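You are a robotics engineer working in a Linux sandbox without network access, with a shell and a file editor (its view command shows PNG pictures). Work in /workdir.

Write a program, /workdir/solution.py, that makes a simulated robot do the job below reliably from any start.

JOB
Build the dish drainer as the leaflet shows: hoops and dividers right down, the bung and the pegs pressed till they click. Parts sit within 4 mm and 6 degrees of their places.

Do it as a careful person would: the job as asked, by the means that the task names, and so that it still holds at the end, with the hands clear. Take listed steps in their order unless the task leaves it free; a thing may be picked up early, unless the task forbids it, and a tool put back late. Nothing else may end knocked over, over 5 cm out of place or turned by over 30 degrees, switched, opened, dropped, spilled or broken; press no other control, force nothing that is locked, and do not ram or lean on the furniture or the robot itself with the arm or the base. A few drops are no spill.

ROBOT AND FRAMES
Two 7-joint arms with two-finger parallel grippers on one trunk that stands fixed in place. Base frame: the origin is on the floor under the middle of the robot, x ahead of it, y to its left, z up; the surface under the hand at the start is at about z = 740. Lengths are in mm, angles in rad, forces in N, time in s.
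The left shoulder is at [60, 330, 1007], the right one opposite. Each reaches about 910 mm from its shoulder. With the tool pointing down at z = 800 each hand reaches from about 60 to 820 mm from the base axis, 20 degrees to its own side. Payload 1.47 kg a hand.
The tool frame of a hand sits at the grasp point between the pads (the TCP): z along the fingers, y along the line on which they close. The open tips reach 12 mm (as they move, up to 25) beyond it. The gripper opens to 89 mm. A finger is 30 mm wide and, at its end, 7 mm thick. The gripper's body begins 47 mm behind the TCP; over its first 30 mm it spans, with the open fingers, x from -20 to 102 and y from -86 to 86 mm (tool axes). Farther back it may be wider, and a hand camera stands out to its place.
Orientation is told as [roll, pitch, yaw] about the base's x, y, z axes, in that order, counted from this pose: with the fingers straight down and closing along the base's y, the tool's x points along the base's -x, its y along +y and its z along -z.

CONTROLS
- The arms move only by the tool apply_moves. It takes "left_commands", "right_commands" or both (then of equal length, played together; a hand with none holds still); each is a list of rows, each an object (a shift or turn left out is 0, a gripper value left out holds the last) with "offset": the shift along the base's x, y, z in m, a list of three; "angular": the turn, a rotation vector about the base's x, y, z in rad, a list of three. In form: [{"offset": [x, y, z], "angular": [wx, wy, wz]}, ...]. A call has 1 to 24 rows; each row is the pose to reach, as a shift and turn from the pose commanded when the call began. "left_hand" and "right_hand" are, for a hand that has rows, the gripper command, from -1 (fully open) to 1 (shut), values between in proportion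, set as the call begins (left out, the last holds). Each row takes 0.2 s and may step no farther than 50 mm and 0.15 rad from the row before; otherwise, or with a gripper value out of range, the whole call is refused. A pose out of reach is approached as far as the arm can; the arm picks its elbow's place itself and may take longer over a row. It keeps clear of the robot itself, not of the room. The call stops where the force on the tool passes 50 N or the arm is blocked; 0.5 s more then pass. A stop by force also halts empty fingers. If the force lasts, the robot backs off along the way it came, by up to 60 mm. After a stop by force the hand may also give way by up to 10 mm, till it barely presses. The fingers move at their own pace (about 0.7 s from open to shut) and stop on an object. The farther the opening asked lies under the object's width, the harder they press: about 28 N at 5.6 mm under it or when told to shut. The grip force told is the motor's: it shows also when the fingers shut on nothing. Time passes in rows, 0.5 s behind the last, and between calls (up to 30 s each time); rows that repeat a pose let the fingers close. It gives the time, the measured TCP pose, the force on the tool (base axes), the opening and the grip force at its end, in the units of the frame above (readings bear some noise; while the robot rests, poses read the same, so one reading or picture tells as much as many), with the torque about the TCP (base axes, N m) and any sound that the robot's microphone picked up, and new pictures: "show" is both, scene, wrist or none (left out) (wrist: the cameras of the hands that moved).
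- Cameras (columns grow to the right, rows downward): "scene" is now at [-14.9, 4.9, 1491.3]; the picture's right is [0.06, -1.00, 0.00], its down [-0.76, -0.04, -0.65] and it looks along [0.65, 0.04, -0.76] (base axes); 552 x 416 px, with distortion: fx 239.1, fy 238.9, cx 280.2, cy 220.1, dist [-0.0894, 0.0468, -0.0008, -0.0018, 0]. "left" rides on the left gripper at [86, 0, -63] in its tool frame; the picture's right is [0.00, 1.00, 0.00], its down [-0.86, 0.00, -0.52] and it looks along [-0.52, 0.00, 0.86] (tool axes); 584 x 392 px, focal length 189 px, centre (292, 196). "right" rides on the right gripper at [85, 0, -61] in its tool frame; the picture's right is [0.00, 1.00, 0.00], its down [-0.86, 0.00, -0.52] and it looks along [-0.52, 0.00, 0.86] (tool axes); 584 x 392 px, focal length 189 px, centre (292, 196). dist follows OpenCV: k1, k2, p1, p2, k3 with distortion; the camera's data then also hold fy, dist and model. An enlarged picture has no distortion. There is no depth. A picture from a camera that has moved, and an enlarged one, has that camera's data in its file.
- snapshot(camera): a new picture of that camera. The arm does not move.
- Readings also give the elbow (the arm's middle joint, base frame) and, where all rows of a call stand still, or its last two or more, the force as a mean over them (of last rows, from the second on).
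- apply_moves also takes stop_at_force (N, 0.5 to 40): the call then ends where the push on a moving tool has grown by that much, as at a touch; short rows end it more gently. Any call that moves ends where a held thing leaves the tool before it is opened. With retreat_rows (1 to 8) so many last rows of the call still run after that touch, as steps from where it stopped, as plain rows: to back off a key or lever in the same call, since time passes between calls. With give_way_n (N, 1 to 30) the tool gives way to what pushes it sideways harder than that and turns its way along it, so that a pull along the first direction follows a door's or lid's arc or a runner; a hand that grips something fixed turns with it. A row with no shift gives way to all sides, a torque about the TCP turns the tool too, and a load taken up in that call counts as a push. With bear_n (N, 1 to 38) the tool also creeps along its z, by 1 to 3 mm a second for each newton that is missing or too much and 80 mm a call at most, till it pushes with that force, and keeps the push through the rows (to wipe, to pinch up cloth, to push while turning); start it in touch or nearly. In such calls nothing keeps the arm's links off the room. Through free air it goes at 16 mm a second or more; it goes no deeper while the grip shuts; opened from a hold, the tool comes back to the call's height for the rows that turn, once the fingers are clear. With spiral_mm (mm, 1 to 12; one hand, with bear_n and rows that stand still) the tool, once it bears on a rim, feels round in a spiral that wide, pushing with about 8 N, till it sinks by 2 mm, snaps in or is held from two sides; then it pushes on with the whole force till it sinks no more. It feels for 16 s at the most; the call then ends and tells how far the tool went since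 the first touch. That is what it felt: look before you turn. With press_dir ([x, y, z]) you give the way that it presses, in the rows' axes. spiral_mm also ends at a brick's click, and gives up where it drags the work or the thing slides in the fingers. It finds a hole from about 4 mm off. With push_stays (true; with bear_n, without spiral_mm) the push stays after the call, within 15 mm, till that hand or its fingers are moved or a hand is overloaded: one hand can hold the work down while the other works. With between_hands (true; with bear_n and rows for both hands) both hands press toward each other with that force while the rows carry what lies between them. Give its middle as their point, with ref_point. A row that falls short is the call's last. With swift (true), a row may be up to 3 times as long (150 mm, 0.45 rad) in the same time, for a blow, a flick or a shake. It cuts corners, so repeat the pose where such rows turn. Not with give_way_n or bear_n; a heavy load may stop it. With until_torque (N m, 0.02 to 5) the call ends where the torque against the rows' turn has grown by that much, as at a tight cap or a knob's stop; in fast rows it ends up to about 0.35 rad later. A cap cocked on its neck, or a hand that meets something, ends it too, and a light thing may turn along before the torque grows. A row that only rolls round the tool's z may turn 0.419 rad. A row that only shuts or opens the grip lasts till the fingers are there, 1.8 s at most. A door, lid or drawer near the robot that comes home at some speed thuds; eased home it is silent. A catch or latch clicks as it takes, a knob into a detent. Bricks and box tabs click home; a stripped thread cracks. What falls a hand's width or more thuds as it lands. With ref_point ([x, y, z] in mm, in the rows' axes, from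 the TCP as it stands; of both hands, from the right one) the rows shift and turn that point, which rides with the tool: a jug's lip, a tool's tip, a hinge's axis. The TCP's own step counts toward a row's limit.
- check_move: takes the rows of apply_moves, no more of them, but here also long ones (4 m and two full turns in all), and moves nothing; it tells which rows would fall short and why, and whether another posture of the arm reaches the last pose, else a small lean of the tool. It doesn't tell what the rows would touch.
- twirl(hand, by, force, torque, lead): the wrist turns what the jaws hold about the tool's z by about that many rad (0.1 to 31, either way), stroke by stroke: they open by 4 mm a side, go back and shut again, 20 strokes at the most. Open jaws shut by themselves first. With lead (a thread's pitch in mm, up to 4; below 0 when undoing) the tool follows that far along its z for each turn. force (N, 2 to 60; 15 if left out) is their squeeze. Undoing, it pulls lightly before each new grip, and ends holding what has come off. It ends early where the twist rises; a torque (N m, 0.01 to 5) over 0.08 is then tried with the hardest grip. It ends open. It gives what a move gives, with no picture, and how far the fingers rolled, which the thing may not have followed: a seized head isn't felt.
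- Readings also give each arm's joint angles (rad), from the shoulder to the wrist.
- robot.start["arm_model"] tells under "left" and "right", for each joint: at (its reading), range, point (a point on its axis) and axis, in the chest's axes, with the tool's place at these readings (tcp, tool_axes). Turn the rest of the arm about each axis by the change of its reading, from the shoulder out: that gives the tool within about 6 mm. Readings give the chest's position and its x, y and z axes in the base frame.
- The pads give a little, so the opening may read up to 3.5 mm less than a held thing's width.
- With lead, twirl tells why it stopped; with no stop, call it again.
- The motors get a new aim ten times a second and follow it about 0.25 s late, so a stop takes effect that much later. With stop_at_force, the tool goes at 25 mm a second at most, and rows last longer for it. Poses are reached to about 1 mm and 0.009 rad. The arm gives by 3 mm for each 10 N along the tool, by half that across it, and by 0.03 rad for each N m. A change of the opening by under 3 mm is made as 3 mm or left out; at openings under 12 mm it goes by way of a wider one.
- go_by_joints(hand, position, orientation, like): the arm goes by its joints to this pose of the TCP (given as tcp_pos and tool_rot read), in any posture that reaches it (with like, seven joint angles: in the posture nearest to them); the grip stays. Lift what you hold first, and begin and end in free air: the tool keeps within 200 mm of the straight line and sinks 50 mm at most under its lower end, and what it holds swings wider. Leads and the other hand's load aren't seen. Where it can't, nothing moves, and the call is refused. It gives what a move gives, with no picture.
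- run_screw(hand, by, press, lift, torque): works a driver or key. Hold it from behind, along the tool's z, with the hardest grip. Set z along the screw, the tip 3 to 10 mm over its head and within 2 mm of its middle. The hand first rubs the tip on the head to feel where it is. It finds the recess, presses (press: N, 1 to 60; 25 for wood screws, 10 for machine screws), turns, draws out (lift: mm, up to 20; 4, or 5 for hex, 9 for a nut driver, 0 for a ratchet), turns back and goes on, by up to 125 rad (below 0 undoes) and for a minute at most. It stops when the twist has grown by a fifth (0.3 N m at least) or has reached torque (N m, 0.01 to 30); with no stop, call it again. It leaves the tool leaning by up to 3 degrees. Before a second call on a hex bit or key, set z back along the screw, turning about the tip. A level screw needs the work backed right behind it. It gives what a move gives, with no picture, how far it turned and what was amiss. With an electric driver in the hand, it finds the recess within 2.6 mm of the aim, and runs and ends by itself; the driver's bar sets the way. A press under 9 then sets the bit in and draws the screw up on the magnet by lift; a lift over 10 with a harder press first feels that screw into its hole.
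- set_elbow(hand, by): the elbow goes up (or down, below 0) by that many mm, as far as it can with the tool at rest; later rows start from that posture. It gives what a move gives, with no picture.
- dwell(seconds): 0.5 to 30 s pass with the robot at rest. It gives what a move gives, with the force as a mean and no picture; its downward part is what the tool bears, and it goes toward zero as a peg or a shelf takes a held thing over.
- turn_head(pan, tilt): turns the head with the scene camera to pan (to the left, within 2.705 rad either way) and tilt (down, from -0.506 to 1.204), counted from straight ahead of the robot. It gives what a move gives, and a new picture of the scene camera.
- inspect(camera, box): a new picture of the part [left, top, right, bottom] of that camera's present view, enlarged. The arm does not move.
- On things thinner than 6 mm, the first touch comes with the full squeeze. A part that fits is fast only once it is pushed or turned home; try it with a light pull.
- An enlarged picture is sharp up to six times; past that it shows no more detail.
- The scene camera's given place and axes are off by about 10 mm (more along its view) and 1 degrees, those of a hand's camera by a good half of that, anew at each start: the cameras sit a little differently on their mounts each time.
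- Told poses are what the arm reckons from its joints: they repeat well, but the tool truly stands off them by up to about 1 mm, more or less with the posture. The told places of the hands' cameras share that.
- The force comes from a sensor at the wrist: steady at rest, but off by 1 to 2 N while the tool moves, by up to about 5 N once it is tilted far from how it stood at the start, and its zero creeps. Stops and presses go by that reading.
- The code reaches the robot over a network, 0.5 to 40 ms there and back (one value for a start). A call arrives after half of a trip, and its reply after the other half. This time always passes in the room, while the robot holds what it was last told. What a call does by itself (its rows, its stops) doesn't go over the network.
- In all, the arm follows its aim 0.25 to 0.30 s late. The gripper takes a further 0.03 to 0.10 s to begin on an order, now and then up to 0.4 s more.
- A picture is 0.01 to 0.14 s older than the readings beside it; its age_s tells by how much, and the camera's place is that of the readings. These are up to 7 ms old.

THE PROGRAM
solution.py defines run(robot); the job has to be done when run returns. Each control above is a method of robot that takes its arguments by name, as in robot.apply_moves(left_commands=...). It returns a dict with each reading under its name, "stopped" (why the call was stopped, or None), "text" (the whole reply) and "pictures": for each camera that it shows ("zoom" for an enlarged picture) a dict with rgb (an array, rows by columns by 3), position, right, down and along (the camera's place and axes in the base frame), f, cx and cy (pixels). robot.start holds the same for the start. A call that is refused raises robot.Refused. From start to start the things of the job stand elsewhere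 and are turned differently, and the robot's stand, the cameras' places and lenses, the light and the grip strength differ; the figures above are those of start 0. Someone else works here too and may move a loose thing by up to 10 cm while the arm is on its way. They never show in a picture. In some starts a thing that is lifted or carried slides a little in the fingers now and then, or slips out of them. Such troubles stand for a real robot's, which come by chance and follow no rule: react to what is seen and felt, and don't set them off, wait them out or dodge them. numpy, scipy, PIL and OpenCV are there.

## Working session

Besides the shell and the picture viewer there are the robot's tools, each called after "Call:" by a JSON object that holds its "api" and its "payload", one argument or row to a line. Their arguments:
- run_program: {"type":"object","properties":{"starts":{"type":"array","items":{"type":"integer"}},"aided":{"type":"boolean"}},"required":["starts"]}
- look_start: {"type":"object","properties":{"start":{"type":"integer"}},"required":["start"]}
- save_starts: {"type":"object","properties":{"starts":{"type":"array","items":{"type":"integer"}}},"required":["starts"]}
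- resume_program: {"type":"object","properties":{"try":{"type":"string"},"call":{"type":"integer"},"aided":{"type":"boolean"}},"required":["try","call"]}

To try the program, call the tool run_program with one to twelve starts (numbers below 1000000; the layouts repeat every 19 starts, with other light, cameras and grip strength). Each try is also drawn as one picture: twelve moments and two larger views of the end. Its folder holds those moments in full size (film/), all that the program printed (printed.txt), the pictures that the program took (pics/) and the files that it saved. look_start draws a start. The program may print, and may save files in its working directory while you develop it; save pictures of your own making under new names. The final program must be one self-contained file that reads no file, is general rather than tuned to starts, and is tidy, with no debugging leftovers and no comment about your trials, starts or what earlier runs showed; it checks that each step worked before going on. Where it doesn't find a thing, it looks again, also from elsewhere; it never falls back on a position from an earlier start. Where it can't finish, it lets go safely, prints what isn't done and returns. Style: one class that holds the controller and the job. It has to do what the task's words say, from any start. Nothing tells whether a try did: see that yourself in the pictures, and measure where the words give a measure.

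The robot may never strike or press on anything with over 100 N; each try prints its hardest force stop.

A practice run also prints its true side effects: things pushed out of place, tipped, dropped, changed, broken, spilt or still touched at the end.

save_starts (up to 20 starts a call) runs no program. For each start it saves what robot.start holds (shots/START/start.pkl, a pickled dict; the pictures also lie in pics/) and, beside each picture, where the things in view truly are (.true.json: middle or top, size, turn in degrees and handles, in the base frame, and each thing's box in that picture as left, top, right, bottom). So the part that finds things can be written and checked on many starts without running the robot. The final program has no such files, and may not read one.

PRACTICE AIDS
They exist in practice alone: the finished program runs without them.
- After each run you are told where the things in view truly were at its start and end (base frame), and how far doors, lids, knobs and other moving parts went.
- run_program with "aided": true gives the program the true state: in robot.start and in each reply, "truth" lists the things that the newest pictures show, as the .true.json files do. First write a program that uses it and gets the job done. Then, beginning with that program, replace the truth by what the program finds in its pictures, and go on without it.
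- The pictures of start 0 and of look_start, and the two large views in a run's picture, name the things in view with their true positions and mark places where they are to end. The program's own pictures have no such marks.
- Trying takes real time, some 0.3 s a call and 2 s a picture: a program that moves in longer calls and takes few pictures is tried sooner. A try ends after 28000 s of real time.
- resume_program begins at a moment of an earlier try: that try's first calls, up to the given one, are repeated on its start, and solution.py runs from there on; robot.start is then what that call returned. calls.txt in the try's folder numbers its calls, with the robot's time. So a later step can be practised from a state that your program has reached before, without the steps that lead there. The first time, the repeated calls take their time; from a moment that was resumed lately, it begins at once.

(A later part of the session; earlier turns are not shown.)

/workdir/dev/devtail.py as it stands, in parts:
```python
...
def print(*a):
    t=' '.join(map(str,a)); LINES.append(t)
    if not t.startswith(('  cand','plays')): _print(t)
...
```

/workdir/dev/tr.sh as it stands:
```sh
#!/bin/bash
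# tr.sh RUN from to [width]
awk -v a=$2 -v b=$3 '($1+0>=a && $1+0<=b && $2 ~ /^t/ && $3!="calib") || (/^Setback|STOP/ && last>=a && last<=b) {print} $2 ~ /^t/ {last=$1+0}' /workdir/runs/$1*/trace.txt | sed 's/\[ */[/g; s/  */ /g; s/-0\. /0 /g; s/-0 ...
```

Call:
{"api": "run_program", "payload": {
  "starts": [69,72,73,74,75,76,77,78,79,80,81,82]
}}

```text
start 69: the program ran to its end; ended at 493 s after 357 calls; force stops 0; side effects: none; picture: runs/032_start69/film.png
truly, at the start (base frame, mm): drainer base middle [574.0, -37.0, 769.0], turned 87.0 degrees; plate hoop middle [674.0, 174.0, 802.0], turned -90.0 degrees; plate hoop middle [674.0, 217.0, 802.0], turned -90.0 degrees; plate hoop middle [673.0, 260.0, 802.0], turned -90.0 degrees; plate hoop middle [673.0, 303.0, 802.0], turned -90.0 degrees; plate hoop middle [673.0, 346.0, 802.0], turned -90.0 degrees; flatware caddy middle [609.0, -474.0, 789.0], turned -46.0 degrees; caddy divider middle [519.0, 198.0, 800.0], turned -90.0 degrees; caddy divider middle [518.0, 278.0, 800.0], turned -90.0 degrees; glass peg middle [505.0, -232.0, 803.0], turned -90.0 degrees; glass peg middle [506.0, -290.0, 803.0], turned -90.0 degrees; glass peg middle [506.0, -348.0, 803.0], turned -90.0 degrees; glass peg middle [506.0, -406.0, 803.0], turned -90.0 degrees; drain bung middle [684.0, -312.0, 767.0], turned -43.0 degrees; beige kit board middle [605.0, -32.0, 758.0], turned -90.0 degrees
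truly, at the end (base frame, mm): drainer base middle [573.0, -37.0, 769.0], turned 87.0 degrees; plate hoop middle [526.0, -153.0, 808.0], turned -93.0 degrees; plate hoop middle [527.0, -118.0, 808.0], turned -93.0 degrees; plate hoop middle [529.0, -84.0, 808.0], turned -93.0 degrees; plate hoop middle [530.0, -50.0, 808.0], turned -93.0 degrees; plate hoop middle [532.0, -17.0, 808.0], turned -93.0 degrees; flatware caddy middle [536.0, 65.0, 814.0], turned 88.0 degrees; caddy divider middle [553.0, 64.0, 826.0], turned -93.0 degrees; caddy divider middle [518.0, 66.0, 826.0], turned -92.0 degrees; glass peg middle [646.0, 34.0, 826.0], turned -25.0 degrees; glass peg middle [644.0, -30.0, 826.0], turned -77.0 degrees; glass peg middle [640.0, -95.0, 826.0], turned -76.0 degrees; glass peg middle [637.0, -159.0, 826.0], turned -63.0 degrees; drain bung middle [649.0, 81.0, 780.0], turned -15.0 degrees
The drainer is built.
calls 357 real 753 cpu 42

start 72: the program ran to its end; ended at 454 s after 342 calls; force stops 0; side effects: none; picture: runs/032_start72/film.png
truly, at the start (base frame, mm): drainer base middle [582.0, 0.0, 769.0], turned -90.0 degrees; plate hoop middle [662.0, 205.0, 802.0], turned -90.0 degrees; plate hoop middle [662.0, 248.0, 802.0], turned -90.0 degrees; plate hoop middle [662.0, 291.0, 802.0], turned -90.0 degrees; plate hoop middle [662.0, 334.0, 802.0], turned -90.0 degrees; plate hoop middle [662.0, 377.0, 802.0], turned -90.0 degrees; flatware caddy middle [741.0, -307.0, 792.0], turned -76.0 degrees; caddy divider middle [507.0, 230.0, 800.0], turned -90.0 degrees; caddy divider middle [507.0, 310.0, 800.0], turned -90.0 degrees; glass peg middle [492.0, -200.0, 803.0], turned -90.0 degrees; glass peg middle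 [491.0, -258.0, 803.0], turned -90.0 degrees; glass peg middle [491.0, -316.0, 803.0], turned -90.0 degrees; glass peg middle [491.0, -374.0, 803.0], turned -90.0 degrees; drain bung middle [638.0, -317.0, 767.0], turned -170.0 degrees; beige kit board middle [592.0, 0.0, 758.0], turned -90.0 degrees
truly, at the end (base frame, mm): drainer base middle [581.0, 0.0, 769.0], turned -90.0 degrees; plate hoop middle [624.0, -18.0, 808.0], turned -90.0 degrees; plate hoop middle [623.0, 17.0, 808.0], turned -90.0 degrees; plate hoop middle [623.0, 51.0, 808.0], turned -90.0 degrees; plate hoop middle [623.0, 84.0, 808.0], turned -90.0 degrees; plate hoop middle [623.0, 119.0, 808.0], turned -90.0 degrees; flatware caddy middle [623.0, -100.0, 814.0], turned -90.0 degrees; caddy divider middle [640.0, -100.0, 826.0], turned -90.0 degrees; caddy divider middle [606.0, -100.0, 826.0], turned -90.0 degrees; glass peg middle [512.0, 119.0, 826.0], turned -59.0 degrees; glass peg middle [511.0, 54.0, 826.0], turned -59.0 degrees; glass peg middle [511.0, -10.0, 826.0], turned -57.0 degrees; glass peg middle [511.0, -74.0, 826.0], turned -61.0 degrees; drain bung middle [511.0, -122.0, 780.0], turned -125.0 degrees
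The drainer is built.
calls 342 real 697 cpu 42

start 73: the program ran to its end; ended at 499 s after 354 calls; force stops 0; side effects: none; picture: runs/032_start73/film.png
truly, at the start (base frame, mm): drainer base middle [575.0, 45.0, 769.0], turned 178.0 degrees; plate hoop middle [680.0, 260.0, 802.0], turned -90.0 degrees; plate hoop middle [680.0, 303.0, 802.0], turned -90.0 degrees; plate hoop middle [680.0, 346.0, 802.0], turned -90.0 degrees; plate hoop middle [680.0, 389.0, 802.0], turned -90.0 degrees; plate hoop middle [680.0, 432.0, 802.0], turned -90.0 degrees; flatware caddy middle [719.0, -200.0, 792.0], turned 131.0 degrees; caddy divider middle [525.0, 285.0, 800.0], turned -90.0 degrees; caddy divider middle [525.0, 365.0, 800.0], turned -90.0 degrees; glass peg middle [510.0, -145.0, 803.0], turned -90.0 degrees; glass peg middle [510.0, -203.0, 803.0], turned -90.0 degrees; glass peg middle [510.0, -261.0, 803.0], turned -90.0 degrees; glass peg middle [510.0, -319.0, 803.0], turned -90.0 degrees; drain bung middle [591.0, -230.0, 767.0], turned -152.0 degrees; beige kit board middle [610.0, 55.0, 758.0], turned -90.0 degrees
truly, at the end (base frame, mm): drainer base middle [575.0, 45.0, 769.0], turned 178.0 degrees; plate hoop middle [691.0, -2.0, 808.0], turned 178.0 degrees; plate hoop middle [657.0, 0.0, 808.0], turned 178.0 degrees; plate hoop middle [623.0, 1.0, 808.0], turned 178.0 degrees; plate hoop middle [589.0, 3.0, 808.0], turned 178.0 degrees; plate hoop middle [555.0, 4.0, 808.0], turned 178.0 degrees; flatware caddy middle [473.0, 6.0, 814.0], turned 178.0 degrees; caddy divider middle [472.0, -11.0, 826.0], turned 178.0 degrees; caddy divider middle [473.0, 24.0, 826.0], turned 178.0 degrees; glass peg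 middle [695.0, 110.0, 826.0], turned -67.0 degrees; glass peg middle [632.0, 113.0, 826.0], turned -34.0 degrees; glass peg middle [568.0, 115.0, 826.0], turned -25.0 degrees; glass peg middle [503.0, 118.0, 826.0], turned -46.0 degrees; drain bung middle [456.0, 119.0, 779.0], turned -83.0 degrees
The drainer is built.
calls 354 real 770 cpu 46

start 74: the program ran to its end; ended at 476 s after 353 calls; force stops 0; side effects: none; picture: runs/032_start74/film.png
truly, at the start (base frame, mm): drainer base middle [596.0, 172.0, 769.0], turned -90.0 degrees; plate hoop middle [678.0, 376.0, 802.0], turned -90.0 degrees; plate hoop middle [678.0, 419.0, 802.0], turned -90.0 degrees; plate hoop middle [678.0, 462.0, 802.0], turned -90.0 degrees; plate hoop middle [678.0, 505.0, 802.0], turned -90.0 degrees; plate hoop middle [679.0, 548.0, 802.0], turned -90.0 degrees; flatware caddy middle [675.0, -276.0, 788.0], turned -151.0 degrees; caddy divider middle [523.0, 402.0, 800.0], turned -90.0 degrees; caddy divider middle [523.0, 482.0, 800.0], turned -90.0 degrees; glass peg middle [505.0, -28.0, 803.0], turned -90.0 degrees; glass peg middle [505.0, -86.0, 803.0], turned -90.0 degrees; glass peg middle [504.0, -144.0, 803.0], turned -90.0 degrees; glass peg middle [504.0, -202.0, 803.0], turned -90.0 degrees; drain bung middle [602.0, -154.0, 767.0], turned -122.0 degrees; beige kit board middle [606.0, 172.0, 758.0], turned -90.0 degrees
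truly, at the end (base frame, mm): drainer base middle [596.0, 171.0, 769.0], turned -90.0 degrees; plate hoop middle [637.0, 154.0, 808.0], turned -90.0 degrees; plate hoop middle [638.0, 187.0, 808.0], turned -90.0 degrees; plate hoop middle [638.0, 221.0, 808.0], turned -91.0 degrees; plate hoop middle [638.0, 255.0, 808.0], turned -91.0 degrees; plate hoop middle [638.0, 290.0, 808.0], turned -90.0 degrees; flatware caddy middle [638.0, 71.0, 814.0], turned -90.0 degrees; caddy divider middle [655.0, 71.0, 826.0], turned -90.0 degrees; caddy divider middle [620.0, 72.0, 826.0], turned -90.0 degrees; glass peg middle [526.0, 290.0, 826.0], turned -64.0 degrees; glass peg middle [526.0, 226.0, 826.0], turned -74.0 degrees; glass peg middle [526.0, 162.0, 826.0], turned -75.0 degrees; glass peg middle [525.0, 97.0, 826.0], turned -62.0 degrees; drain bung middle [526.0, 50.0, 779.0], turned -109.0 degrees
The drainer is built.
calls 353 real 743 cpu 44

start 75: the program ran to its end; ended at 709 s after 460 calls; force stops 0; side effects: none; picture: runs/032_start75/film.png
truly, at the start (base frame, mm): drainer base middle [576.0, 15.0, 769.0], turned 171.0 degrees; plate hoop middle [682.0, 260.0, 802.0], turned -90.0 degrees; plate hoop middle [682.0, 303.0, 802.0], turned -90.0 degrees; plate hoop middle [682.0, 346.0, 802.0], turned -90.0 degrees; plate hoop middle [682.0, 389.0, 802.0], turned -90.0 degrees; plate hoop middle [682.0, 432.0, 802.0], turned -90.0 degrees; flatware caddy middle [586.0, -283.0, 792.0], turned -17.0 degrees; caddy divider middle [527.0, 284.0, 800.0], turned -90.0 degrees; caddy divider middle [527.0, 364.0, 800.0], turned -90.0 degrees; glass peg middle [513.0, -146.0, 803.0], turned -90.0 degrees; glass peg middle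 [513.0, -204.0, 803.0], turned -90.0 degrees; glass peg middle [513.0, -262.0, 803.0], turned -90.0 degrees; glass peg middle [513.0, -320.0, 803.0], turned -90.0 degrees; drain bung middle [663.0, -285.0, 767.0], turned -90.0 degrees; beige kit board middle [612.0, 55.0, 758.0], turned -90.0 degrees
truly, at the end (base frame, mm): drainer base middle [577.0, 15.0, 770.0], turned 171.0 degrees; plate hoop middle [686.0, -45.0, 808.0], turned 171.0 degrees; plate hoop middle [653.0, -39.0, 808.0], turned 171.0 degrees; plate hoop middle [619.0, -35.0, 808.0], turned 171.0 degrees; plate hoop middle [585.0, -29.0, 808.0], turned 171.0 degrees; plate hoop middle [552.0, -24.0, 807.0], turned 172.0 degrees; flatware caddy middle [470.0, -12.0, 814.0], turned -9.0 degrees; caddy divider middle [468.0, -29.0, 825.0], turned 171.0 degrees; caddy divider middle [473.0, 6.0, 826.0], turned 171.0 degrees; glass peg middle [704.0, 65.0, 826.0], turned -54.0 degrees; glass peg middle [640.0, 75.0, 826.0], turned -56.0 degrees; glass peg middle [576.0, 85.0, 826.0], turned -23.0 degrees; glass peg middle [511.0, 95.0, 827.0], turned -55.0 degrees; drain bung middle [467.0, 103.0, 779.0], turned -76.0 degrees
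Setback: no hand could take a bung as it lay.
The drainer is built.
calls 460 real 987 cpu 64

start 76: the program ran to its end; ended at 497 s after 352 calls; force stops 0; side effects: none; picture: runs/032_start76/film.png
truly, at the start (base frame, mm): drainer base middle [588.0, 60.0, 769.0], turned -170.0 degrees; plate hoop middle [680.0, 308.0, 802.0], turned -90.0 degrees; plate hoop middle [679.0, 351.0, 802.0], turned -90.0 degrees; plate hoop middle [679.0, 394.0, 802.0], turned -90.0 degrees; plate hoop middle [679.0, 437.0, 802.0], turned -90.0 degrees; plate hoop middle [679.0, 480.0, 802.0], turned -90.0 degrees; flatware caddy middle [592.0, -233.0, 792.0], turned 26.0 degrees; caddy divider middle [524.0, 332.0, 800.0], turned -90.0 degrees; caddy divider middle [524.0, 412.0, 800.0], turned -90.0 degrees; glass peg middle [511.0, -98.0, 803.0], turned -90.0 degrees; glass peg middle [511.0, -156.0, 803.0], turned -90.0 degrees; glass peg middle [512.0, -214.0, 803.0], turned -90.0 degrees; glass peg middle [512.0, -272.0, 803.0], turned -90.0 degrees; drain bung middle [704.0, -247.0, 767.0], turned 45.0 degrees
truly, at the end (base frame, mm): drainer base middle [588.0, 59.0, 769.0], turned -170.0 degrees; plate hoop middle [711.0, 40.0, 808.0], turned -170.0 degrees; plate hoop middle [678.0, 33.0, 808.0], turned -170.0 degrees; plate hoop middle [644.0, 27.0, 808.0], turned -170.0 degrees; plate hoop middle [611.0, 21.0, 808.0], turned -170.0 degrees; plate hoop middle [577.0, 15.0, 808.0], turned -170.0 degrees; flatware caddy middle [496.0, 0.0, 814.0], turned 10.0 degrees; caddy divider middle [498.0, -16.0, 826.0], turned -170.0 degrees; caddy divider middle [492.0, 17.0, 826.0], turned -170.0 degrees; glass peg middle [691.0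, 149.0, 826.0], turned -66.0 degrees; glass peg middle [628.0, 138.0, 826.0], turned -8.0 degrees; glass peg middle [565.0, 126.0, 826.0], turned -18.0 degrees; glass peg middle [500.0, 114.0, 826.0], turned -52.0 degrees; drain bung middle [455.0, 107.0, 779.0], turned 63.0 degrees
The drainer is built.
calls 352 real 785 cpu 45

start 77: the program ran to its end; ended at 472 s after 349 calls; force stops 0; side effects: none; picture: runs/032_start77/film.png
truly, at the start (base frame, mm): drainer base middle [679.0, 78.0, 769.0], turned -89.0 degrees; plate hoop middle [757.0, 284.0, 802.0], turned -89.0 degrees; plate hoop middle [756.0, 327.0, 802.0], turned -89.0 degrees; plate hoop middle [756.0, 370.0, 802.0], turned -89.0 degrees; plate hoop middle [755.0, 413.0, 802.0], turned -89.0 degrees; plate hoop middle [755.0, 456.0, 802.0], turned -89.0 degrees; flatware caddy middle [829.0, -231.0, 792.0], turned 49.0 degrees; caddy divider middle [601.0, 307.0, 800.0], turned -89.0 degrees; caddy divider middle [601.0, 387.0, 800.0], turned -89.0 degrees; glass peg middle [591.0, -123.0, 803.0], turned -89.0 degrees; glass peg middle [591.0, -181.0, 803.0], turned -89.0 degrees; glass peg middle [592.0, -239.0, 803.0], turned -89.0 degrees; glass peg middle [593.0, -297.0, 803.0], turned -89.0 degrees; drain bung middle [695.0, -236.0, 767.0], turned 96.0 degrees
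truly, at the end (base frame, mm): drainer base middle [679.0, 78.0, 769.0], turned -89.0 degrees; plate hoop middle [721.0, 61.0, 808.0], turned -89.0 degrees; plate hoop middle [720.0, 95.0, 808.0], turned -90.0 degrees; plate hoop middle [720.0, 129.0, 808.0], turned -90.0 degrees; plate hoop middle [719.0, 163.0, 808.0], turned -89.0 degrees; plate hoop middle [719.0, 197.0, 808.0], turned -89.0 degrees; flatware caddy middle [723.0, -22.0, 814.0], turned 91.0 degrees; caddy divider middle [740.0, -22.0, 826.0], turned -89.0 degrees; caddy divider middle [705.0, -22.0, 826.0], turned -89.0 degrees; glass peg middle [607.0, 195.0, 826.0], turned -56.0 degrees; glass peg middle [608.0, 132.0, 826.0], turned -117.0 degrees; glass peg middle [609.0, 67.0, 826.0], turned -72.0 degrees; glass peg middle [609.0, 4.0, 826.0], turned -59.0 degrees; drain bung middle [610.0, -45.0, 779.0], turned 127.0 degrees
The drainer is built.
calls 349 real 711 cpu 45

start 78: the program ran to its end; ended at 481 s after 352 calls; force stops 0; side effects: none; picture: runs/032_start78/film.png
truly, at the start (base frame, mm): drainer base middle [624.0, 38.0, 769.0], turned 91.0 degrees; plate hoop middle [676.0, 260.0, 802.0], turned -91.0 degrees; plate hoop middle [677.0, 303.0, 802.0], turned -91.0 degrees; plate hoop middle [678.0, 346.0, 802.0], turned -91.0 degrees; plate hoop middle [679.0, 389.0, 802.0], turned -91.0 degrees; plate hoop middle [680.0, 432.0, 802.0], turned -91.0 degrees; flatware caddy middle [740.0, -246.0, 792.0], turned -119.0 degrees; caddy divider middle [522.0, 288.0, 800.0], turned -91.0 degrees; caddy divider middle [524.0, 368.0, 800.0], turned -91.0 degrees; glass peg middle [498.0, -141.0, 803.0], turned -91.0 degrees; glass peg middle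 [497.0, -199.0, 803.0], turned -91.0 degrees; glass peg middle [495.0, -257.0, 803.0], turned -91.0 degrees; glass peg middle [494.0, -315.0, 803.0], turned -91.0 degrees; drain bung middle [608.0, -333.0, 767.0], turned -137.0 degrees; beige kit board middle [602.0, 56.0, 758.0], turned -91.0 degrees
truly, at the end (base frame, mm): drainer base middle [624.0, 38.0, 769.0], turned 91.0 degrees; plate hoop middle [584.0, -81.0, 808.0], turned -89.0 degrees; plate hoop middle [583.0, -46.0, 808.0], turned -89.0 degrees; plate hoop middle [582.0, -12.0, 808.0], turned -89.0 degrees; plate hoop middle [582.0, 21.0, 808.0], turned -89.0 degrees; plate hoop middle [581.0, 55.0, 808.0], turned -89.0 degrees; flatware caddy middle [579.0, 136.0, 814.0], turned -88.0 degrees; caddy divider middle [596.0, 137.0, 826.0], turned -88.0 degrees; caddy divider middle [562.0, 135.0, 826.0], turned -89.0 degrees; glass peg middle [692.0, 114.0, 826.0], turned -65.0 degrees; glass peg middle [693.0, 50.0, 826.0], turned -65.0 degrees; glass peg middle [695.0, -14.0, 826.0], turned -134.0 degrees; glass peg middle [696.0, -78.0, 826.0], turned -77.0 degrees; drain bung middle [691.0, 162.0, 779.0], turned -155.0 degrees
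The drainer is built.
calls 352 real 756 cpu 44

start 79: the program ran to its end; ended at 491 s after 369 calls; force stops 0; side effects: none; picture: runs/032_start79/film.png
truly, at the start (base frame, mm): drainer base middle [571.0, 39.0, 769.0], turned -86.0 degrees; plate hoop middle [637.0, 249.0, 802.0], turned -86.0 degrees; plate hoop middle [634.0, 292.0, 802.0], turned -86.0 degrees; plate hoop middle [631.0, 335.0, 802.0], turned -86.0 degrees; plate hoop middle [628.0, 378.0, 802.0], turned -86.0 degrees; plate hoop middle [625.0, 421.0, 802.0], turned -86.0 degrees; flatware caddy middle [749.0, -248.0, 792.0], turned 14.0 degrees; caddy divider middle [481.0, 264.0, 800.0], turned -86.0 degrees; caddy divider middle [475.0, 343.0, 800.0], turned -86.0 degrees; glass peg middle [495.0, -166.0, 803.0], turned -86.0 degrees; glass peg middle [499.0, -224.0, 803.0], turned -86.0 degrees; glass peg middle [503.0, -282.0, 803.0], turned -86.0 degrees; glass peg middle [507.0, -340.0, 803.0], turned -86.0 degrees; drain bung middle [668.0, -356.0, 767.0], turned 169.0 degrees; beige kit board middle [581.0, 40.0, 758.0], turned -86.0 degrees
truly, at the end (base frame, mm): drainer base middle [571.0, 39.0, 769.0], turned -86.0 degrees; plate hoop middle [613.0, 24.0, 808.0], turned -86.0 degrees; plate hoop middle [611.0, 58.0, 808.0], turned -86.0 degrees; plate hoop middle [609.0, 92.0, 808.0], turned -86.0 degrees; plate hoop middle [607.0, 126.0, 808.0], turned -86.0 degrees; plate hoop middle [604.0, 160.0, 808.0], turned -86.0 degrees; flatware caddy middle [620.0, -58.0, 814.0], turned 94.0 degrees; caddy divider middle [637.0, -57.0, 826.0], turned -86.0 degrees; caddy divider middle [602.0, -59.0, 826.0], turned -87.0 degrees; glass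 peg middle [493.0, 152.0, 826.0], turned -49.0 degrees; glass peg middle [497.0, 88.0, 826.0], turned -65.0 degrees; glass peg middle [501.0, 24.0, 826.0], turned -64.0 degrees; glass peg middle [506.0, -40.0, 826.0], turned -55.0 degrees; drain bung middle [510.0, -88.0, 779.0], turned 177.0 degrees
Setback: the caddy is not where it was.
The drainer is built.
calls 369 real 740 cpu 46

start 80: the program ran to its end; ended at 462 s after 341 calls; force stops 0; side effects: none; picture: runs/032_start80/film.png
truly, at the start (base frame, mm): drainer base middle [577.0, 16.0, 769.0], turned -91.0 degrees; plate hoop middle [659.0, 220.0, 802.0], turned -91.0 degrees; plate hoop middle [659.0, 263.0, 802.0], turned -91.0 degrees; plate hoop middle [660.0, 306.0, 802.0], turned -91.0 degrees; plate hoop middle [660.0, 349.0, 802.0], turned -91.0 degrees; plate hoop middle [661.0, 392.0, 802.0], turned -91.0 degrees; flatware caddy middle [714.0, -330.0, 792.0], turned 95.0 degrees; caddy divider middle [504.0, 247.0, 800.0], turned -91.0 degrees; caddy divider middle [505.0, 327.0, 800.0], turned -91.0 degrees; glass peg middle [485.0, -183.0, 803.0], turned -91.0 degrees; glass peg middle [484.0, -241.0, 803.0], turned -91.0 degrees; glass peg middle [484.0, -299.0, 803.0], turned -91.0 degrees; glass peg middle [483.0, -357.0, 803.0], turned -91.0 degrees; drain bung middle [584.0, -394.0, 767.0], turned 77.0 degrees; beige kit board middle [587.0, 16.0, 758.0], turned -91.0 degrees
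truly, at the end (base frame, mm): drainer base middle [577.0, 16.0, 769.0], turned -90.0 degrees; plate hoop middle [618.0, -2.0, 808.0], turned -90.0 degrees; plate hoop middle [619.0, 32.0, 808.0], turned -91.0 degrees; plate hoop middle [619.0, 65.0, 808.0], turned -90.0 degrees; plate hoop middle [619.0, 100.0, 808.0], turned -90.0 degrees; plate hoop middle [619.0, 134.0, 808.0], turned -91.0 degrees; flatware caddy middle [618.0, -85.0, 814.0], turned 89.0 degrees; caddy divider middle [635.0, -85.0, 826.0], turned -91.0 degrees; caddy divider middle [600.0, -84.0, 826.0], turned -91.0 degrees; glass peg middle [508.0, 134.0, 826.0], turned -65.0 degrees; glass peg middle [507.0, 70.0, 826.0], turned -74.0 degrees; glass peg middle [507.0, 6.0, 826.0], turned -62.0 degrees; glass peg middle [506.0, -58.0, 826.0], turned -66.0 degrees; drain bung middle [506.0, -106.0, 779.0], turned 87.0 degrees
The drainer is built.
calls 341 real 731 cpu 42

start 81: the program ran to its end; ended at 475 s after 347 calls; force stops 0; side effects: none; picture: runs/032_start81/film.png
truly, at the start (base frame, mm): drainer base middle [628.0, 53.0, 769.0], turned 81.0 degrees; plate hoop middle [659.0, 248.0, 802.0], turned -90.0 degrees; plate hoop middle [659.0, 291.0, 802.0], turned -90.0 degrees; plate hoop middle [659.0, 334.0, 802.0], turned -90.0 degrees; plate hoop middle [659.0, 377.0, 802.0], turned -90.0 degrees; plate hoop middle [659.0, 420.0, 802.0], turned -90.0 degrees; flatware caddy middle [696.0, -190.0, 792.0], turned -63.0 degrees; caddy divider middle [504.0, 273.0, 800.0], turned -90.0 degrees; caddy divider middle [504.0, 353.0, 800.0], turned -90.0 degrees; glass peg middle [487.0, -156.0, 803.0], turned -90.0 degrees; glass peg middle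 [487.0, -214.0, 803.0], turned -90.0 degrees; glass peg middle [487.0, -272.0, 803.0], turned -90.0 degrees; glass peg middle [487.0, -330.0, 803.0], turned -90.0 degrees; drain bung middle [594.0, -293.0, 767.0], turned -66.0 degrees
truly, at the end (base frame, mm): drainer base middle [628.0, 53.0, 769.0], turned 81.0 degrees; plate hoop middle [568.0, -57.0, 808.0], turned -99.0 degrees; plate hoop middle [574.0, -23.0, 808.0], turned -99.0 degrees; plate hoop middle [579.0, 10.0, 808.0], turned -99.0 degrees; plate hoop middle [584.0, 44.0, 808.0], turned -99.0 degrees; plate hoop middle [589.0, 78.0, 808.0], turned -99.0 degrees; flatware caddy middle [601.0, 157.0, 814.0], turned -99.0 degrees; caddy divider middle [618.0, 155.0, 826.0], turned -99.0 degrees; caddy divider middle [583.0, 161.0, 826.0], turned -99.0 degrees; glass peg middle [708.0, 116.0, 826.0], turned -56.0 degrees; glass peg middle [699.0, 53.0, 826.0], turned -67.0 degrees; glass peg middle [689.0, -11.0, 826.0], turned -130.0 degrees; glass peg middle [679.0, -74.0, 826.0], turned -69.0 degrees; drain bung middle [716.0, 163.0, 779.0], turned -105.0 degrees
The drainer is built.
calls 347 real 737 cpu 44

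start 82: the program ran to its end; ended at 518 s after 387 calls; force stops 0; side effects: none; picture: runs/032_start82/film.png
truly, at the start (base frame, mm): drainer base middle [650.0, 105.0, 769.0], turned -90.0 degrees; plate hoop middle [730.0, 310.0, 802.0], turned -90.0 degrees; plate hoop middle [730.0, 353.0, 802.0], turned -90.0 degrees; plate hoop middle [730.0, 396.0, 802.0], turned -90.0 degrees; plate hoop middle [730.0, 439.0, 802.0], turned -90.0 degrees; plate hoop middle [730.0, 482.0, 802.0], turned -90.0 degrees; flatware caddy middle [715.0, -338.0, 789.0], turned -28.0 degrees; caddy divider middle [575.0, 335.0, 800.0], turned -90.0 degrees; caddy divider middle [575.0, 415.0, 800.0], turned -90.0 degrees; glass peg middle [560.0, -95.0, 803.0], turned -90.0 degrees; glass peg middle [560.0, -153.0, 803.0], turned -90.0 degrees; glass peg middle [560.0, -211.0, 803.0], turned -90.0 degrees; glass peg middle [560.0, -269.0, 803.0], turned -90.0 degrees; drain bung middle [685.0, -212.0, 767.0], turned 50.0 degrees
truly, at the end (base frame, mm): drainer base middle [650.0, 105.0, 769.0], turned -90.0 degrees; plate hoop middle [692.0, 87.0, 808.0], turned -90.0 degrees; plate hoop middle [691.0, 121.0, 808.0], turned -90.0 degrees; plate hoop middle [692.0, 156.0, 808.0], turned -90.0 degrees; plate hoop middle [691.0, 190.0, 808.0], turned -90.0 degrees; plate hoop middle [691.0, 224.0, 808.0], turned -90.0 degrees; flatware caddy middle [691.0, 5.0, 814.0], turned 90.0 degrees; caddy divider middle [709.0, 5.0, 826.0], turned -90.0 degrees; caddy divider middle [674.0, 6.0, 826.0], turned -90.0 degrees; glass peg middle [580.0, 223.0, 826.0], turned -58.0 degrees; glass peg middle [580.0, 159.0, 826.0], turned -74.0 degrees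; glass peg middle [580.0, 95.0, 826.0], turned -76.0 degrees; glass peg middle [580.0, 31.0, 826.0], turned -64.0 degrees; drain bung middle [580.0, -17.0, 779.0], turned 71.0 degrees
The drainer is built.
calls 387 real 822 cpu 45
```

```bash
cd /workdir/dev; python3 scan.py 032 2>&1 | cut -c1-200 | head -70; bash tr.sh 032_start75 25 175 190
```

```text
032_start69 Fmax 26.5 clicks [26, 23, 26, 22, 10]
032_start72 Fmax 17.1 clicks [16, 12, 17, 16, 14]
032_start73 Fmax 23.3 clicks [23, 19, 18, 12, 14]
032_start74 Fmax 28.6 clicks [29, 20, 16, 24, 18]
032_start75 Fmax 28.4 clicks [23, 13, 23, 24, 28]
     Setback: no hand could take a bung as it lay.
     333 re-aim div
     458 check peg [ 0.5 -0.5  0.1] [-2.4 -2.9  0. ]
032_start76 Fmax 30.4 clicks [30, 20, 13, 13, 20]
     350 check peg [ 0.5 -0.2  0.4] [-1.1 -3.5 -0. ]
032_start77 Fmax 19.9 clicks [17, 12, 12, 20, 13]
     236 check div [ 0.3  0.3 -0.5] [-0.5 -0.4  2.7]
032_start78 Fmax 25.9 clicks [25, 13, 22, 18, 26]
     174 look cad [(188, 229), (125, 236)]
032_start79 Fmax 24.4 clicks [16, 24, 19, 12, 20]
     169 look cad [(16, 232), (31, 257)]
     Setback: the caddy is not where it was.
032_start80 Fmax 24.2 clicks [24, 12, 21, 15, 22]
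032_start81 Fmax 26.7 clicks [23, 11, 22, 27, 16]
032_start82 Fmax 23.6 clicks [18, 23, 19, 24, 22]
     217 re-aim cad
31 t55 locate
44 t83 stray l:bun 1/22 l:bun 8/14 l:bun 0/0 s:bun 13/14 at [808.4 237.2 752. ] d [28.7 102.3 -21.5] up [51. -3. 86.] foot 735.0
62 t118 stray r:bun 0/0 r:bun 3/71 r:bun 10/36 s:bun 11/60 at [936.3 -213.8 803.9] d [122.8 -15.5 30.4] up [92. 39. 2.] foot 788.8
75 t146 stray l:bun 0/0 l:bun 0/0 l:bun 0/0 s:bun 0/0 at [943.9 313.1 891.7] d [139.9 -32.1 118.2] up [0. 0. 100.] foot 876.7
98 t188 stray r:bun 38/55 r:bun 22/61 r:bun 38/56 s:bun 0/0 at [663.4 -284.2 763.9] d [-0.6 3.8 -9.6] up [46. 69. 56.] foot 748.7
98 t188 survey base [576.3 14.5 775.5] 170.9 cad[585 -284 793] bun[663 -284 764] n13
104 t208 shoved miss [0.8 0.6 0. ] [0. 0. 0.] p [690.5 -268.4 781.1] F [-0.6 0.1 0.5] gap 0.0 g 18.8 
Setback: no hand could take a bung as it lay.
110 t215 locate
124 t241 stray r:bun 39/40 r:bun 52/52 r:bun 38/56 s:bun 40/57 at [683.9 -237.7 769.4] d [-96.8 40.9 -4.2] up [0. 1. 100.] foot 754.3
124 t241 survey base [576.3 14.6 775.6] 170.9 cad[585 -284 793] bun[684 -238 769] n13
124 t241 plan bung right tilt 0 cost 16 q4 1.49 q7 0.3
129 t251 look r:bun 49/50 s:bun 51/57 at [684.2 -238.4 769.2] d [0.3 -0.7 -0.2] up [0. 0. 100.] foot 754.2
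132 t254 grip p [683.9 -238.6 793.8] F [-0.4 -0.7 1.6] gap 15.5 g 27.9 
137 t260 aim r:bun 20/20 r:bas 45/45 s:bun 16/16 s:bas 130/130 [0.2 -0.4 0. ][0. 0. 0.] [-0.3 0 0.1] miss [0.2 0.3 0. ] [-0.3 0.2 0.2]
138 t262 line miss [0.5 0.9 0 ] [0. 0. 0.]
139 t263 line miss [-0.6 -0.3 0 ] [0. 0. 0.]
140 t264 down h 6.7 p [466.6 103.5 811.9] F [0.4 -1. -2.3] gap 15.8 g 27.9 
140 t264 down h 6.7 p [466.6 103.5 811.9] F [0.4 -1. -2.3] gap 15.8 g 27.9 
141 t265 press miss [0. 0. -2.5] [0. 0. 0.] p [466.6 103.5 811.9] F [-1.3 -3.5 1.2] gap 15.8 g 27.9 
142 t266 press miss [0. 0. -5.] [0. 0. 0.] p [466.6 103.6 811.9] F [-2.6 -5. 4.5] gap 15.8 g 28.1 
143 t267 press miss [-1. -1.4 -8. ] [0.2 -0.1 -0.1] p [466.5 103.5 811.9] F [-2.5 -4.9 8.4] gap 15.8 g 27.7 
144 t267 press miss [-2.2 -3.2 -11.7] [0.1 0 -0.1] p [466.7 103.6 810.6] F [-1.3 -2.5 11. ] gap 15.8 g 28.1 
145 t268 press miss [-3.5 -4.9 -15.7] [0.5 -0.4 -0.1] p [466.5 103.3 810.2] F [-0.3 -1.4 14.9] gap 15.8 g 28.5 
146 t269 press miss [-4.7 -6.2 -19.7] [-0.3 -0.2 0.4] p [466.3 103.6 809.8] F [-0.1 -0.5 18.3] gap 15.8 g 27.8 
147 t270 press miss [-5.7 -7.7 -24. ] [-0.1 0. -0.1] p [466.4 103.6 808.9] F [0. 0.1 22.9] gap 15.8 g 28.5 
148 t270 press miss [-6.8 -9. -28.2] [0.2 0.1 0 ] p [466.1 103.3 804.8] F [3.4 3.9 20.6] gap 15.8 g 27.4 snap
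149 t272 press miss [-0.5 -0.2 -7.1] [0 0.3 0. ] p [466.3 103.5 804.8] F [0. -1. -1.8] gap 15.8 g 27.5 
153 t274 check r:bun 51/51 r:bas 0/0 s:bun 44/44 s:bas 86/86 miss [0.1 -0.1 0.4] [-0.1 0.1 0. ]
153 t274 plan hoop left tilt 22 cost 36 q4 1.96 q7 0.2
160 t286 look l:hoo 162/163 s:hoo 143/143 at [681.1 259.2 802.3] d [-1.4 -0.3 -0.2] up [0 0 100.]
163 t290 grip p [676.2 259.6 857.2] F [0.3 -0.5 0.6] gap 11.9 g 28.0 
169 t299 aim l:hoo 80/107 l:bas 221/221 s:hoo 184/184 s:bas 288/288 [-0.1 -0.2 -0.1][0 0. 0.] [-0.2 0 0.2] miss [0.8 -0.4 0.1] [-1.2 -0.2 -0.5]
170 t302 line miss [0.2 -0.3 0 ] [0. 0. 0.]
171 t303 down h -0.3 p [686.8 -39.7 862.9] F [-1.5 0.3 3. ] gap 11.9 g 27.5 
172 t305 press p [687.6 -39.8 863. ] F [-1. -0.4 9.8] gap 11.9 g 27.7 
173 t307 press p [686.2 -39.2 863.1] F [0.5 -1.1 2.3] gap 11.9 g 28.0 
173 t307 down h -0.1 p [686.2 -39.2 863.1] F [0.5 -1.1 2.3] gap 11.9 g 28.0 
```

View /workdir/runs/032_start75/film.png

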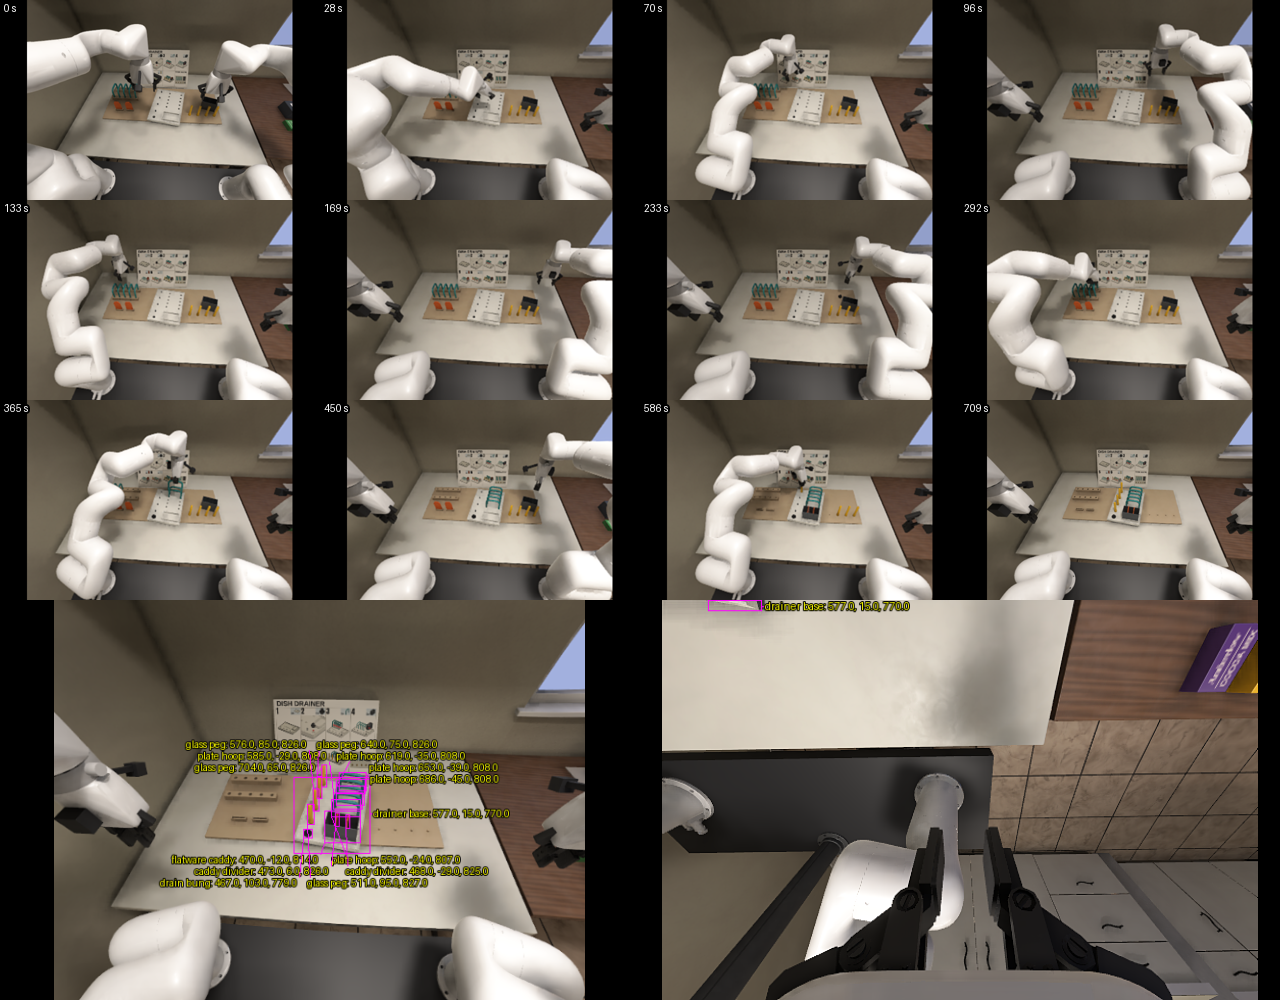

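View /workdir/runs/032_start75/v098_stray.jpg

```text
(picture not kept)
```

```bash
cd /workdir/dev; cat t_stray.py; cat t_strayset.py; cat devtail.py | head -80
```

```text
exec(open('/workdir/dev/replay.py').read().split("if __name__")[0])
cases=pickle.load(open('/tmp/strayset.pkl','rb'))
for k,c in enumerate(cases):
    if sys.argv[1:] and str(k) not in sys.argv[1:]: continue
    for v in c.views: v.image=v.image.astype('f4')
    for q in c.things: q.shape=SHAPES[q.kind]
    j=DrainerJob.__new__(DrainerJob); j.things=lambda:c.things; it=iter(c.views); j.look_from=lambda *a:next(it); j.look=lambda *a:next(it); j.park=lambda *a:None; j.board_level=lambda:752.; j.ground=c.ground
    R=[]; j.trace=lambda tag,S,**kw:R.append(S); t0=time.time()
    part=j.make_out('left',c.kind,c.spot); S=R[0]; p=S[0].part
    cv2.imwrite(f'/tmp/v/s{k}.jpg',overlay(S))
    print(k,c.run,c.n,c.kind,'OK ' if part else 'NONE',(middle_of(p)-c.true),'tilt %.0f/%.0f'%(np.degrees(np.arccos(p.pose[2,2])),c.tilt),' '.join(f'{agreeing(s)}/{s.shown}' for s in S),'%.0fs'%(time.time()-t0))
# collects the views of every make_out in aided tapes, with the truth
exec(open('/workdir/dev/replay.py').read().split("if __name__")[0])
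import re
cases=[]
for d in sorted(glob.glob('/workdir/runs/0[2-9]*_*')):
    run=os.path.basename(d)
    if not os.path.exists(d+'/tape.pkl'): continue
    L=[l for l in open(d+'/trace.txt')]; st=None; seen=set(); j=None
    for l in L:
        w=l.split()
        if len(w)>2 and w[2]=='locate': st=int(w[0])
        if len(w)>3 and w[2]=='stray' :
            n=int(w[0]); kind=[k for k in HANDLING if k.startswith(w[3][2:])][0]
            f=lambda key:np.array(re.search(key+r' \[([^\]]*)\]',l).group(1).split(),float)
            spot=f('at')-f(' d'); true=f('TRUE') if 'TRUE' in l else f('at')
            if norm((spot-true)[:2])>130 or (kind,tuple(true//5)) in seen: continue
            seen.add((kind,tuple(true//5)))
            j=job_at(run,st); t=j.robot
            ns=[m for m in range(n,0,-1) if t.log[m][0]=='inspect'][:4][::-1]; views=[]
            for m in ns:
                q=m
                while t.log[q][0]=='inspect': q-=1
                j.reading=t.unpack(t.log[q][2]); views.append(j.view_of(t.log[m][1]['camera'],t.unpack(t.log[m][2])['pictures']['zoom']))
            for v in views: v.image=v.image.astype('f2')
            cases.append(Item(run=run,n=n,kind=kind,views=views,things=j.things(),true=true,tilt=float(l.split()[-1]) if 'TRUE' in l else -1,spot=spot,ground=j.ground))
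pickle.dump(cases,open('/tmp/strayset.pkl','wb')); print(len(cases))


# ================================================================ development only
import pickle, time, traceback, copy
np.set_printoptions(precision=1, suppress=True, linewidth=200)
RESUME=None; STOP_AFTER=None
def overlay(sightings):
    ims=[]
    views=[]
    for s in sightings:
        if not among(s.view,views): views.append(s.view)
    for v in views:
        im=np.ascontiguousarray((np.clip(v.image/1.15,0,1)**0.8*255).astype('u1')[...,::-1])
        for s in sightings:
            if s.view is not v: continue
            P,N=outline(v,[apply(s.part.pose,q) for q in s.part.shape.solids],5)
            for u in project(v,P): cv2.circle(im,(int(np.clip(u[0],-9,9999)),int(np.clip(u[1],-9,9999))),0,(255,128,0),-1)
            if len(s.edges):
                e,n=misfit(s)[:2]
                for u,g in zip(s.edges,abs(e)<.3+2.5*n): cv2.circle(im,(int(u[0]),int(u[1])),1,(0,255,0) if g else (0,0,255),-1)
        ims.append(im)
    h=max(i.shape[0] for i in ims)
    return np.hstack([np.pad(i,((0,h-i.shape[0]),(0,0),(0,0))) for i in ims])
class Tap:
    def __init__(s,robot): s.r=robot; s.start=robot.start; s.Refused=robot.Refused; s.log=[('start',{},s.pack(robot.start))]; s.n=0; s.dir="."; s.verbose=0; s.truth=[]
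    def pack(s,r):
        r=dict(r); r['pictures']={k:dict(p,rgb=cv2.imencode('.png',p['rgb'])[1]) for k,p in (r.get('pictures') or {}).items()}; return r
    def __getattr__(s,name):
        def call(**k):
            r=getattr(s.r,name)(**k); s.n+=1; s.log.append((name,k,s.pack(r)))
            if r.get('truth'): s.truth=r['truth']['things'] if isinstance(r['truth'],dict) else r['truth']
            if name not in('inspect','snapshot'):
                if r.get('heard') and 'snap' not in str(r['heard']): print('  HEARD',s.n,r['heard'])
                if r['stopped'] and 'as much as was asked' not in r['stopped']: print('  STOP',s.n,r['stopped'][:150])
            return r
        return call
LINES=[]
def trace(self,tag,sightings=None,**k):
    n=getattr(self.robot,'n',0); out=[f'{n} t{self.reading["time_s"]:.0f} {tag}']
    if sightings:
        cv2.imwrite(f'{getattr(self.robot,"dir",".")}/v{n:03d}_{tag}.jpg',overlay(sightings))
        out.append(' '.join(f'{s.view.camera[0]}:{s.part.kind[:3]} {agreeing(s)}/{s.shown}' for s in sightings if s.part is sightings[0].part or s.part.kind in('base','caddy')))
    if 'expected' in k: p=sightings[0].part; out.append(f'at {middle_of(p)} d {middle_of(p)-k["expected"]} up {(p.pose[:3,2]*100).round()}'+(f' foot {foot_level(p):.1f}' if p.stray else ''))
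    if tag=='stray' or tag=='look' and sightings[0].part.stray:
        p=sightings[0].part; T=[t for t in getattr(self.robot,'truth',[]) if p.kind in t['name'].split()[-1]]
        if T: t=min(T,key=lambda t:norm(np.array(t['centre'])-middle_of(p))); out.append(f'TRUE {np.array(t["centre"])} tilt {t.get("tilt")}')
    if 'freedoms' in k: out+= [f'{f.moved[:3]}{np.degrees(f.moved[3:])}' if f.frame is not None else f'{f.moved[:3]}' for f in k['freedoms']]
    if 'miss' in k: out.append(f'miss {k["miss"][:3,3]} {np.degrees(turn_between(np.eye(4),k["miss"]))}')
    if 'height' in k: out.append(f'h {k["height"]:.1f}')
    if 'plan' in k:
        p=k['plan']; q=joint_angles(p.hand,[p.part.pose@p.grasp])[0]
        out.append(f'{p.part.kind} {p.hand} tilt {np.degrees(slant(p.part.pose@p.grasp)):.0f} cost {p.cost:.0f} q4 {q[0,3]:.2f} q7 {q[0,6]:.1f}'+(f' {p.then.__name__} pinch {p.pinch.point} w {p.pinch.width} overlap {p.overlap}' if p.then else ''))
    if 'hand' in k:
        h=k['hand']
        out.append(f'p {self.tool(h)[:3,3]} F {self.force(h)} gap {self.gap(h)} g {self.reading[h+"_gripper_force"]} {self.reading.get("heard") or ""}')
    if tag=='survey':
        out.append(f'base {self.base.pose[:3,3]} {np.degrees(np.arctan2(*self.base.pose[1::-1,0])):.1f}')
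        out.append(' '.join(f'{p.kind[:3]}{middle_of(p).round().astype(int)}' for p in self.loose if p.kind in('bung','caddy') or p.pose[2,2]<.95)+f' n{len(self.loose)}')
    if tag in('survey','plan','locate'):
        pickle.dump({k:v for k,v in self.__dict__.items() if k not in('robot',)},open(f'{getattr(self.robot,"dir",".")}/state{n:03d}.pkl','wb'))
    LINES.append(' '.join(out))
    if getattr(self.robot,'verbose',0): print(LINES[-1])
DrainerJob.trace=trace
_print=print
def print(*a):
    t=' '.join(map(str,a)); LINES.append(t)
    if not t.startswith(('  cand','plays')): _print(t)
def run(robot):
    tap=Tap(robot); t0=time.time()
    try:
        if RESUME:
            job=DrainerJob.__new__(DrainerJob); job.__dict__.update(pickle.loads(RESUME[0])); job.robot=tap
            for t in job.things(): t.shape=SHAPES[t.kind]
            job.reading=tap.dwell(seconds=0.5); RESUME[1](job)
        else:
            DrainerJob(tap).build()
    except Exception: print(traceback.format_exc()[-900:])
    print('calls',tap.n,'real',round(time.time()-t0),'cpu',round(time.process_time()))
    pickle.dump(tap.log,open('tape.pkl','wb')); open('trace.txt','w').write('\n'.join(LINES)+'\n')
```

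```bash
cd /workdir/dev; python3 t_strayset.py; python3 - <<'E'
import pickle
from types import SimpleNamespace
for k,c in enumerate(pickle.load(open('/tmp/strayset.pkl','rb'))): print(k,c.run,c.n,c.kind,c.true,c.tilt)
E
```

```text
64
0 021_start40 174 hoop [579.9 158.2 790.9] -1
1 022_start47 55 bung [ 672. -314.  767.] 0.0
2 022_start47 235 hoop [619. 166. 808.] 0.0
3 022_start47 285 caddy [ 590. -173.  792.] 0.0
4 022_start47 405 divider [497. 233. 777.] 84.0
5 022_start47 955 peg [514.  20. 783.] 92.0
6 022_start47 1059 peg [504.  41. 834.] 1.0
7 022_start48 63 bung [ 618. -190.  765.] 117.0
8 022_start48 176 bung [329.   8. 753.] 117.0
9 022_start48 284 hoop [666. 298. 826.] 0.0
10 022_start48 499 divider [533. 466. 764.] 102.0
11 022_start48 600 peg [494. -83. 775.] 73.0
12 022_start48 674 peg [ 399. -161.  755.] 99.0
13 022_start49 63 bung [ 627. -204.  767.] 0.0
14 022_start49 170 hoop [728. 432. 826.] 0.0
15 022_start50 63 bung [667. -17. 787.] 117.0
16 022_start50 234 hoop [528. -71. 780.] 90.0
17 022_start50 346 caddy [ 699. -547.  767.] 90.0
18 022_start50 377 caddy [336.  -3. 792.] 90.0
19 022_start50 467 divider [517. 259. 791.] 77.0
20 022_start50 535 peg [ 505. -231.  803.] 0.0
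21 022_start50 625 peg [ 506. -348.  803.] 0.0
22 023_start48 63 bung [ 600. -201.  765.] 117.0
23 023_start48 139 hoop [634. 189. 780.] 90.0
24 023_start48 296 caddy [ 699. -132.  792.] 0.0
25 023_start48 460 divider [487. 347. 763.] 91.0
26 023_start48 541 peg [515. -75. 777.] 72.0
27 023_start48 615 peg [ 500. -211.  803.] 0.0
28 023_start49 63 bung [ 681. -240.  765.] 117.0
29 023_start49 184 hoop [728. 432. 826.] 0.0
30 023_start49 345 peg [567.  86. 825.] 0.0
31 023_start49 403 peg [572.  97. 825.] 0.0
32 023_start51 665 bung [ 615. -234.  767.] 0.0
33 023_start51 799 hoop [697. 270. 758.] 90.0
34 023_start51 872 hoop [383. -61. 754.] 86.0
35 023_start51 1074 caddy [ 239. -409. 1049.] 1.0
36 023_start51 1284 divider [549. 315. 754.] 90.0
37 023_start51 1518 peg [ 488. -147.  803.] 0.0
38 023_start51 1580 peg [510. -42. 825.] 0.0
39 024_start48 26 divider [486. 348. 763.] 90.0
40 025_start48 27 divider [487. 347. 763.] 91.0
41 026_start48 27 divider [484. 297. 762.] 90.0
42 026_start48 53 divider [440. 307. 754.] 90.0
43 027_start54 178 bung [452.4 115.8 785. ] -1
44 027_start54 407 divider [527.1 365.9 799.2] -1
45 027_start56 80 bung [844.  413.4 950.7] -1
46 027_start56 108 bung [769.6 690.7 742.9] -1
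47 027_start56 123 bung [ 663.7 -285.   764.8] -1
48 027_start56 343 divider [525.6 364.6 799.3] -1
49 027_start71 62 bung [ 595.8 -429.7  762. ] -1
50 027_start71 108 bung [312.8 -15.7 755.6] -1
51 027_start71 321 divider [515.4 181.3 800.7] -1
52 031_start58 133 hoop [756.3 369.3 800.5] -1
53 031_start58 228 caddy [ 829.7 -229.9  791.6] -1
54 031_start59 55 bung [ 677.1 -293.3  766.7] -1
55 031_start60 151 hoop [630.5 334.3 800.5] -1
56 031_start60 364 hoop [628.1 377.9 800.4] -1
57 031_start61 188 caddy [ 649.7 -320.8  791.3] -1
58 031_start63 55 bung [ 716.4 -174.4  767.1] -1
59 032_start75 44 bung [808.4 237.2 752. ] -1
60 032_start75 62 bung [ 936.3 -213.8  803.9] -1
61 032_start75 98 bung [ 663.4 -284.2  763.9] -1
62 032_start75 124 bung [ 683.9 -237.7  769.4] -1
63 032_start79 187 caddy [ 677.2 -185.1  791.7] -1
```

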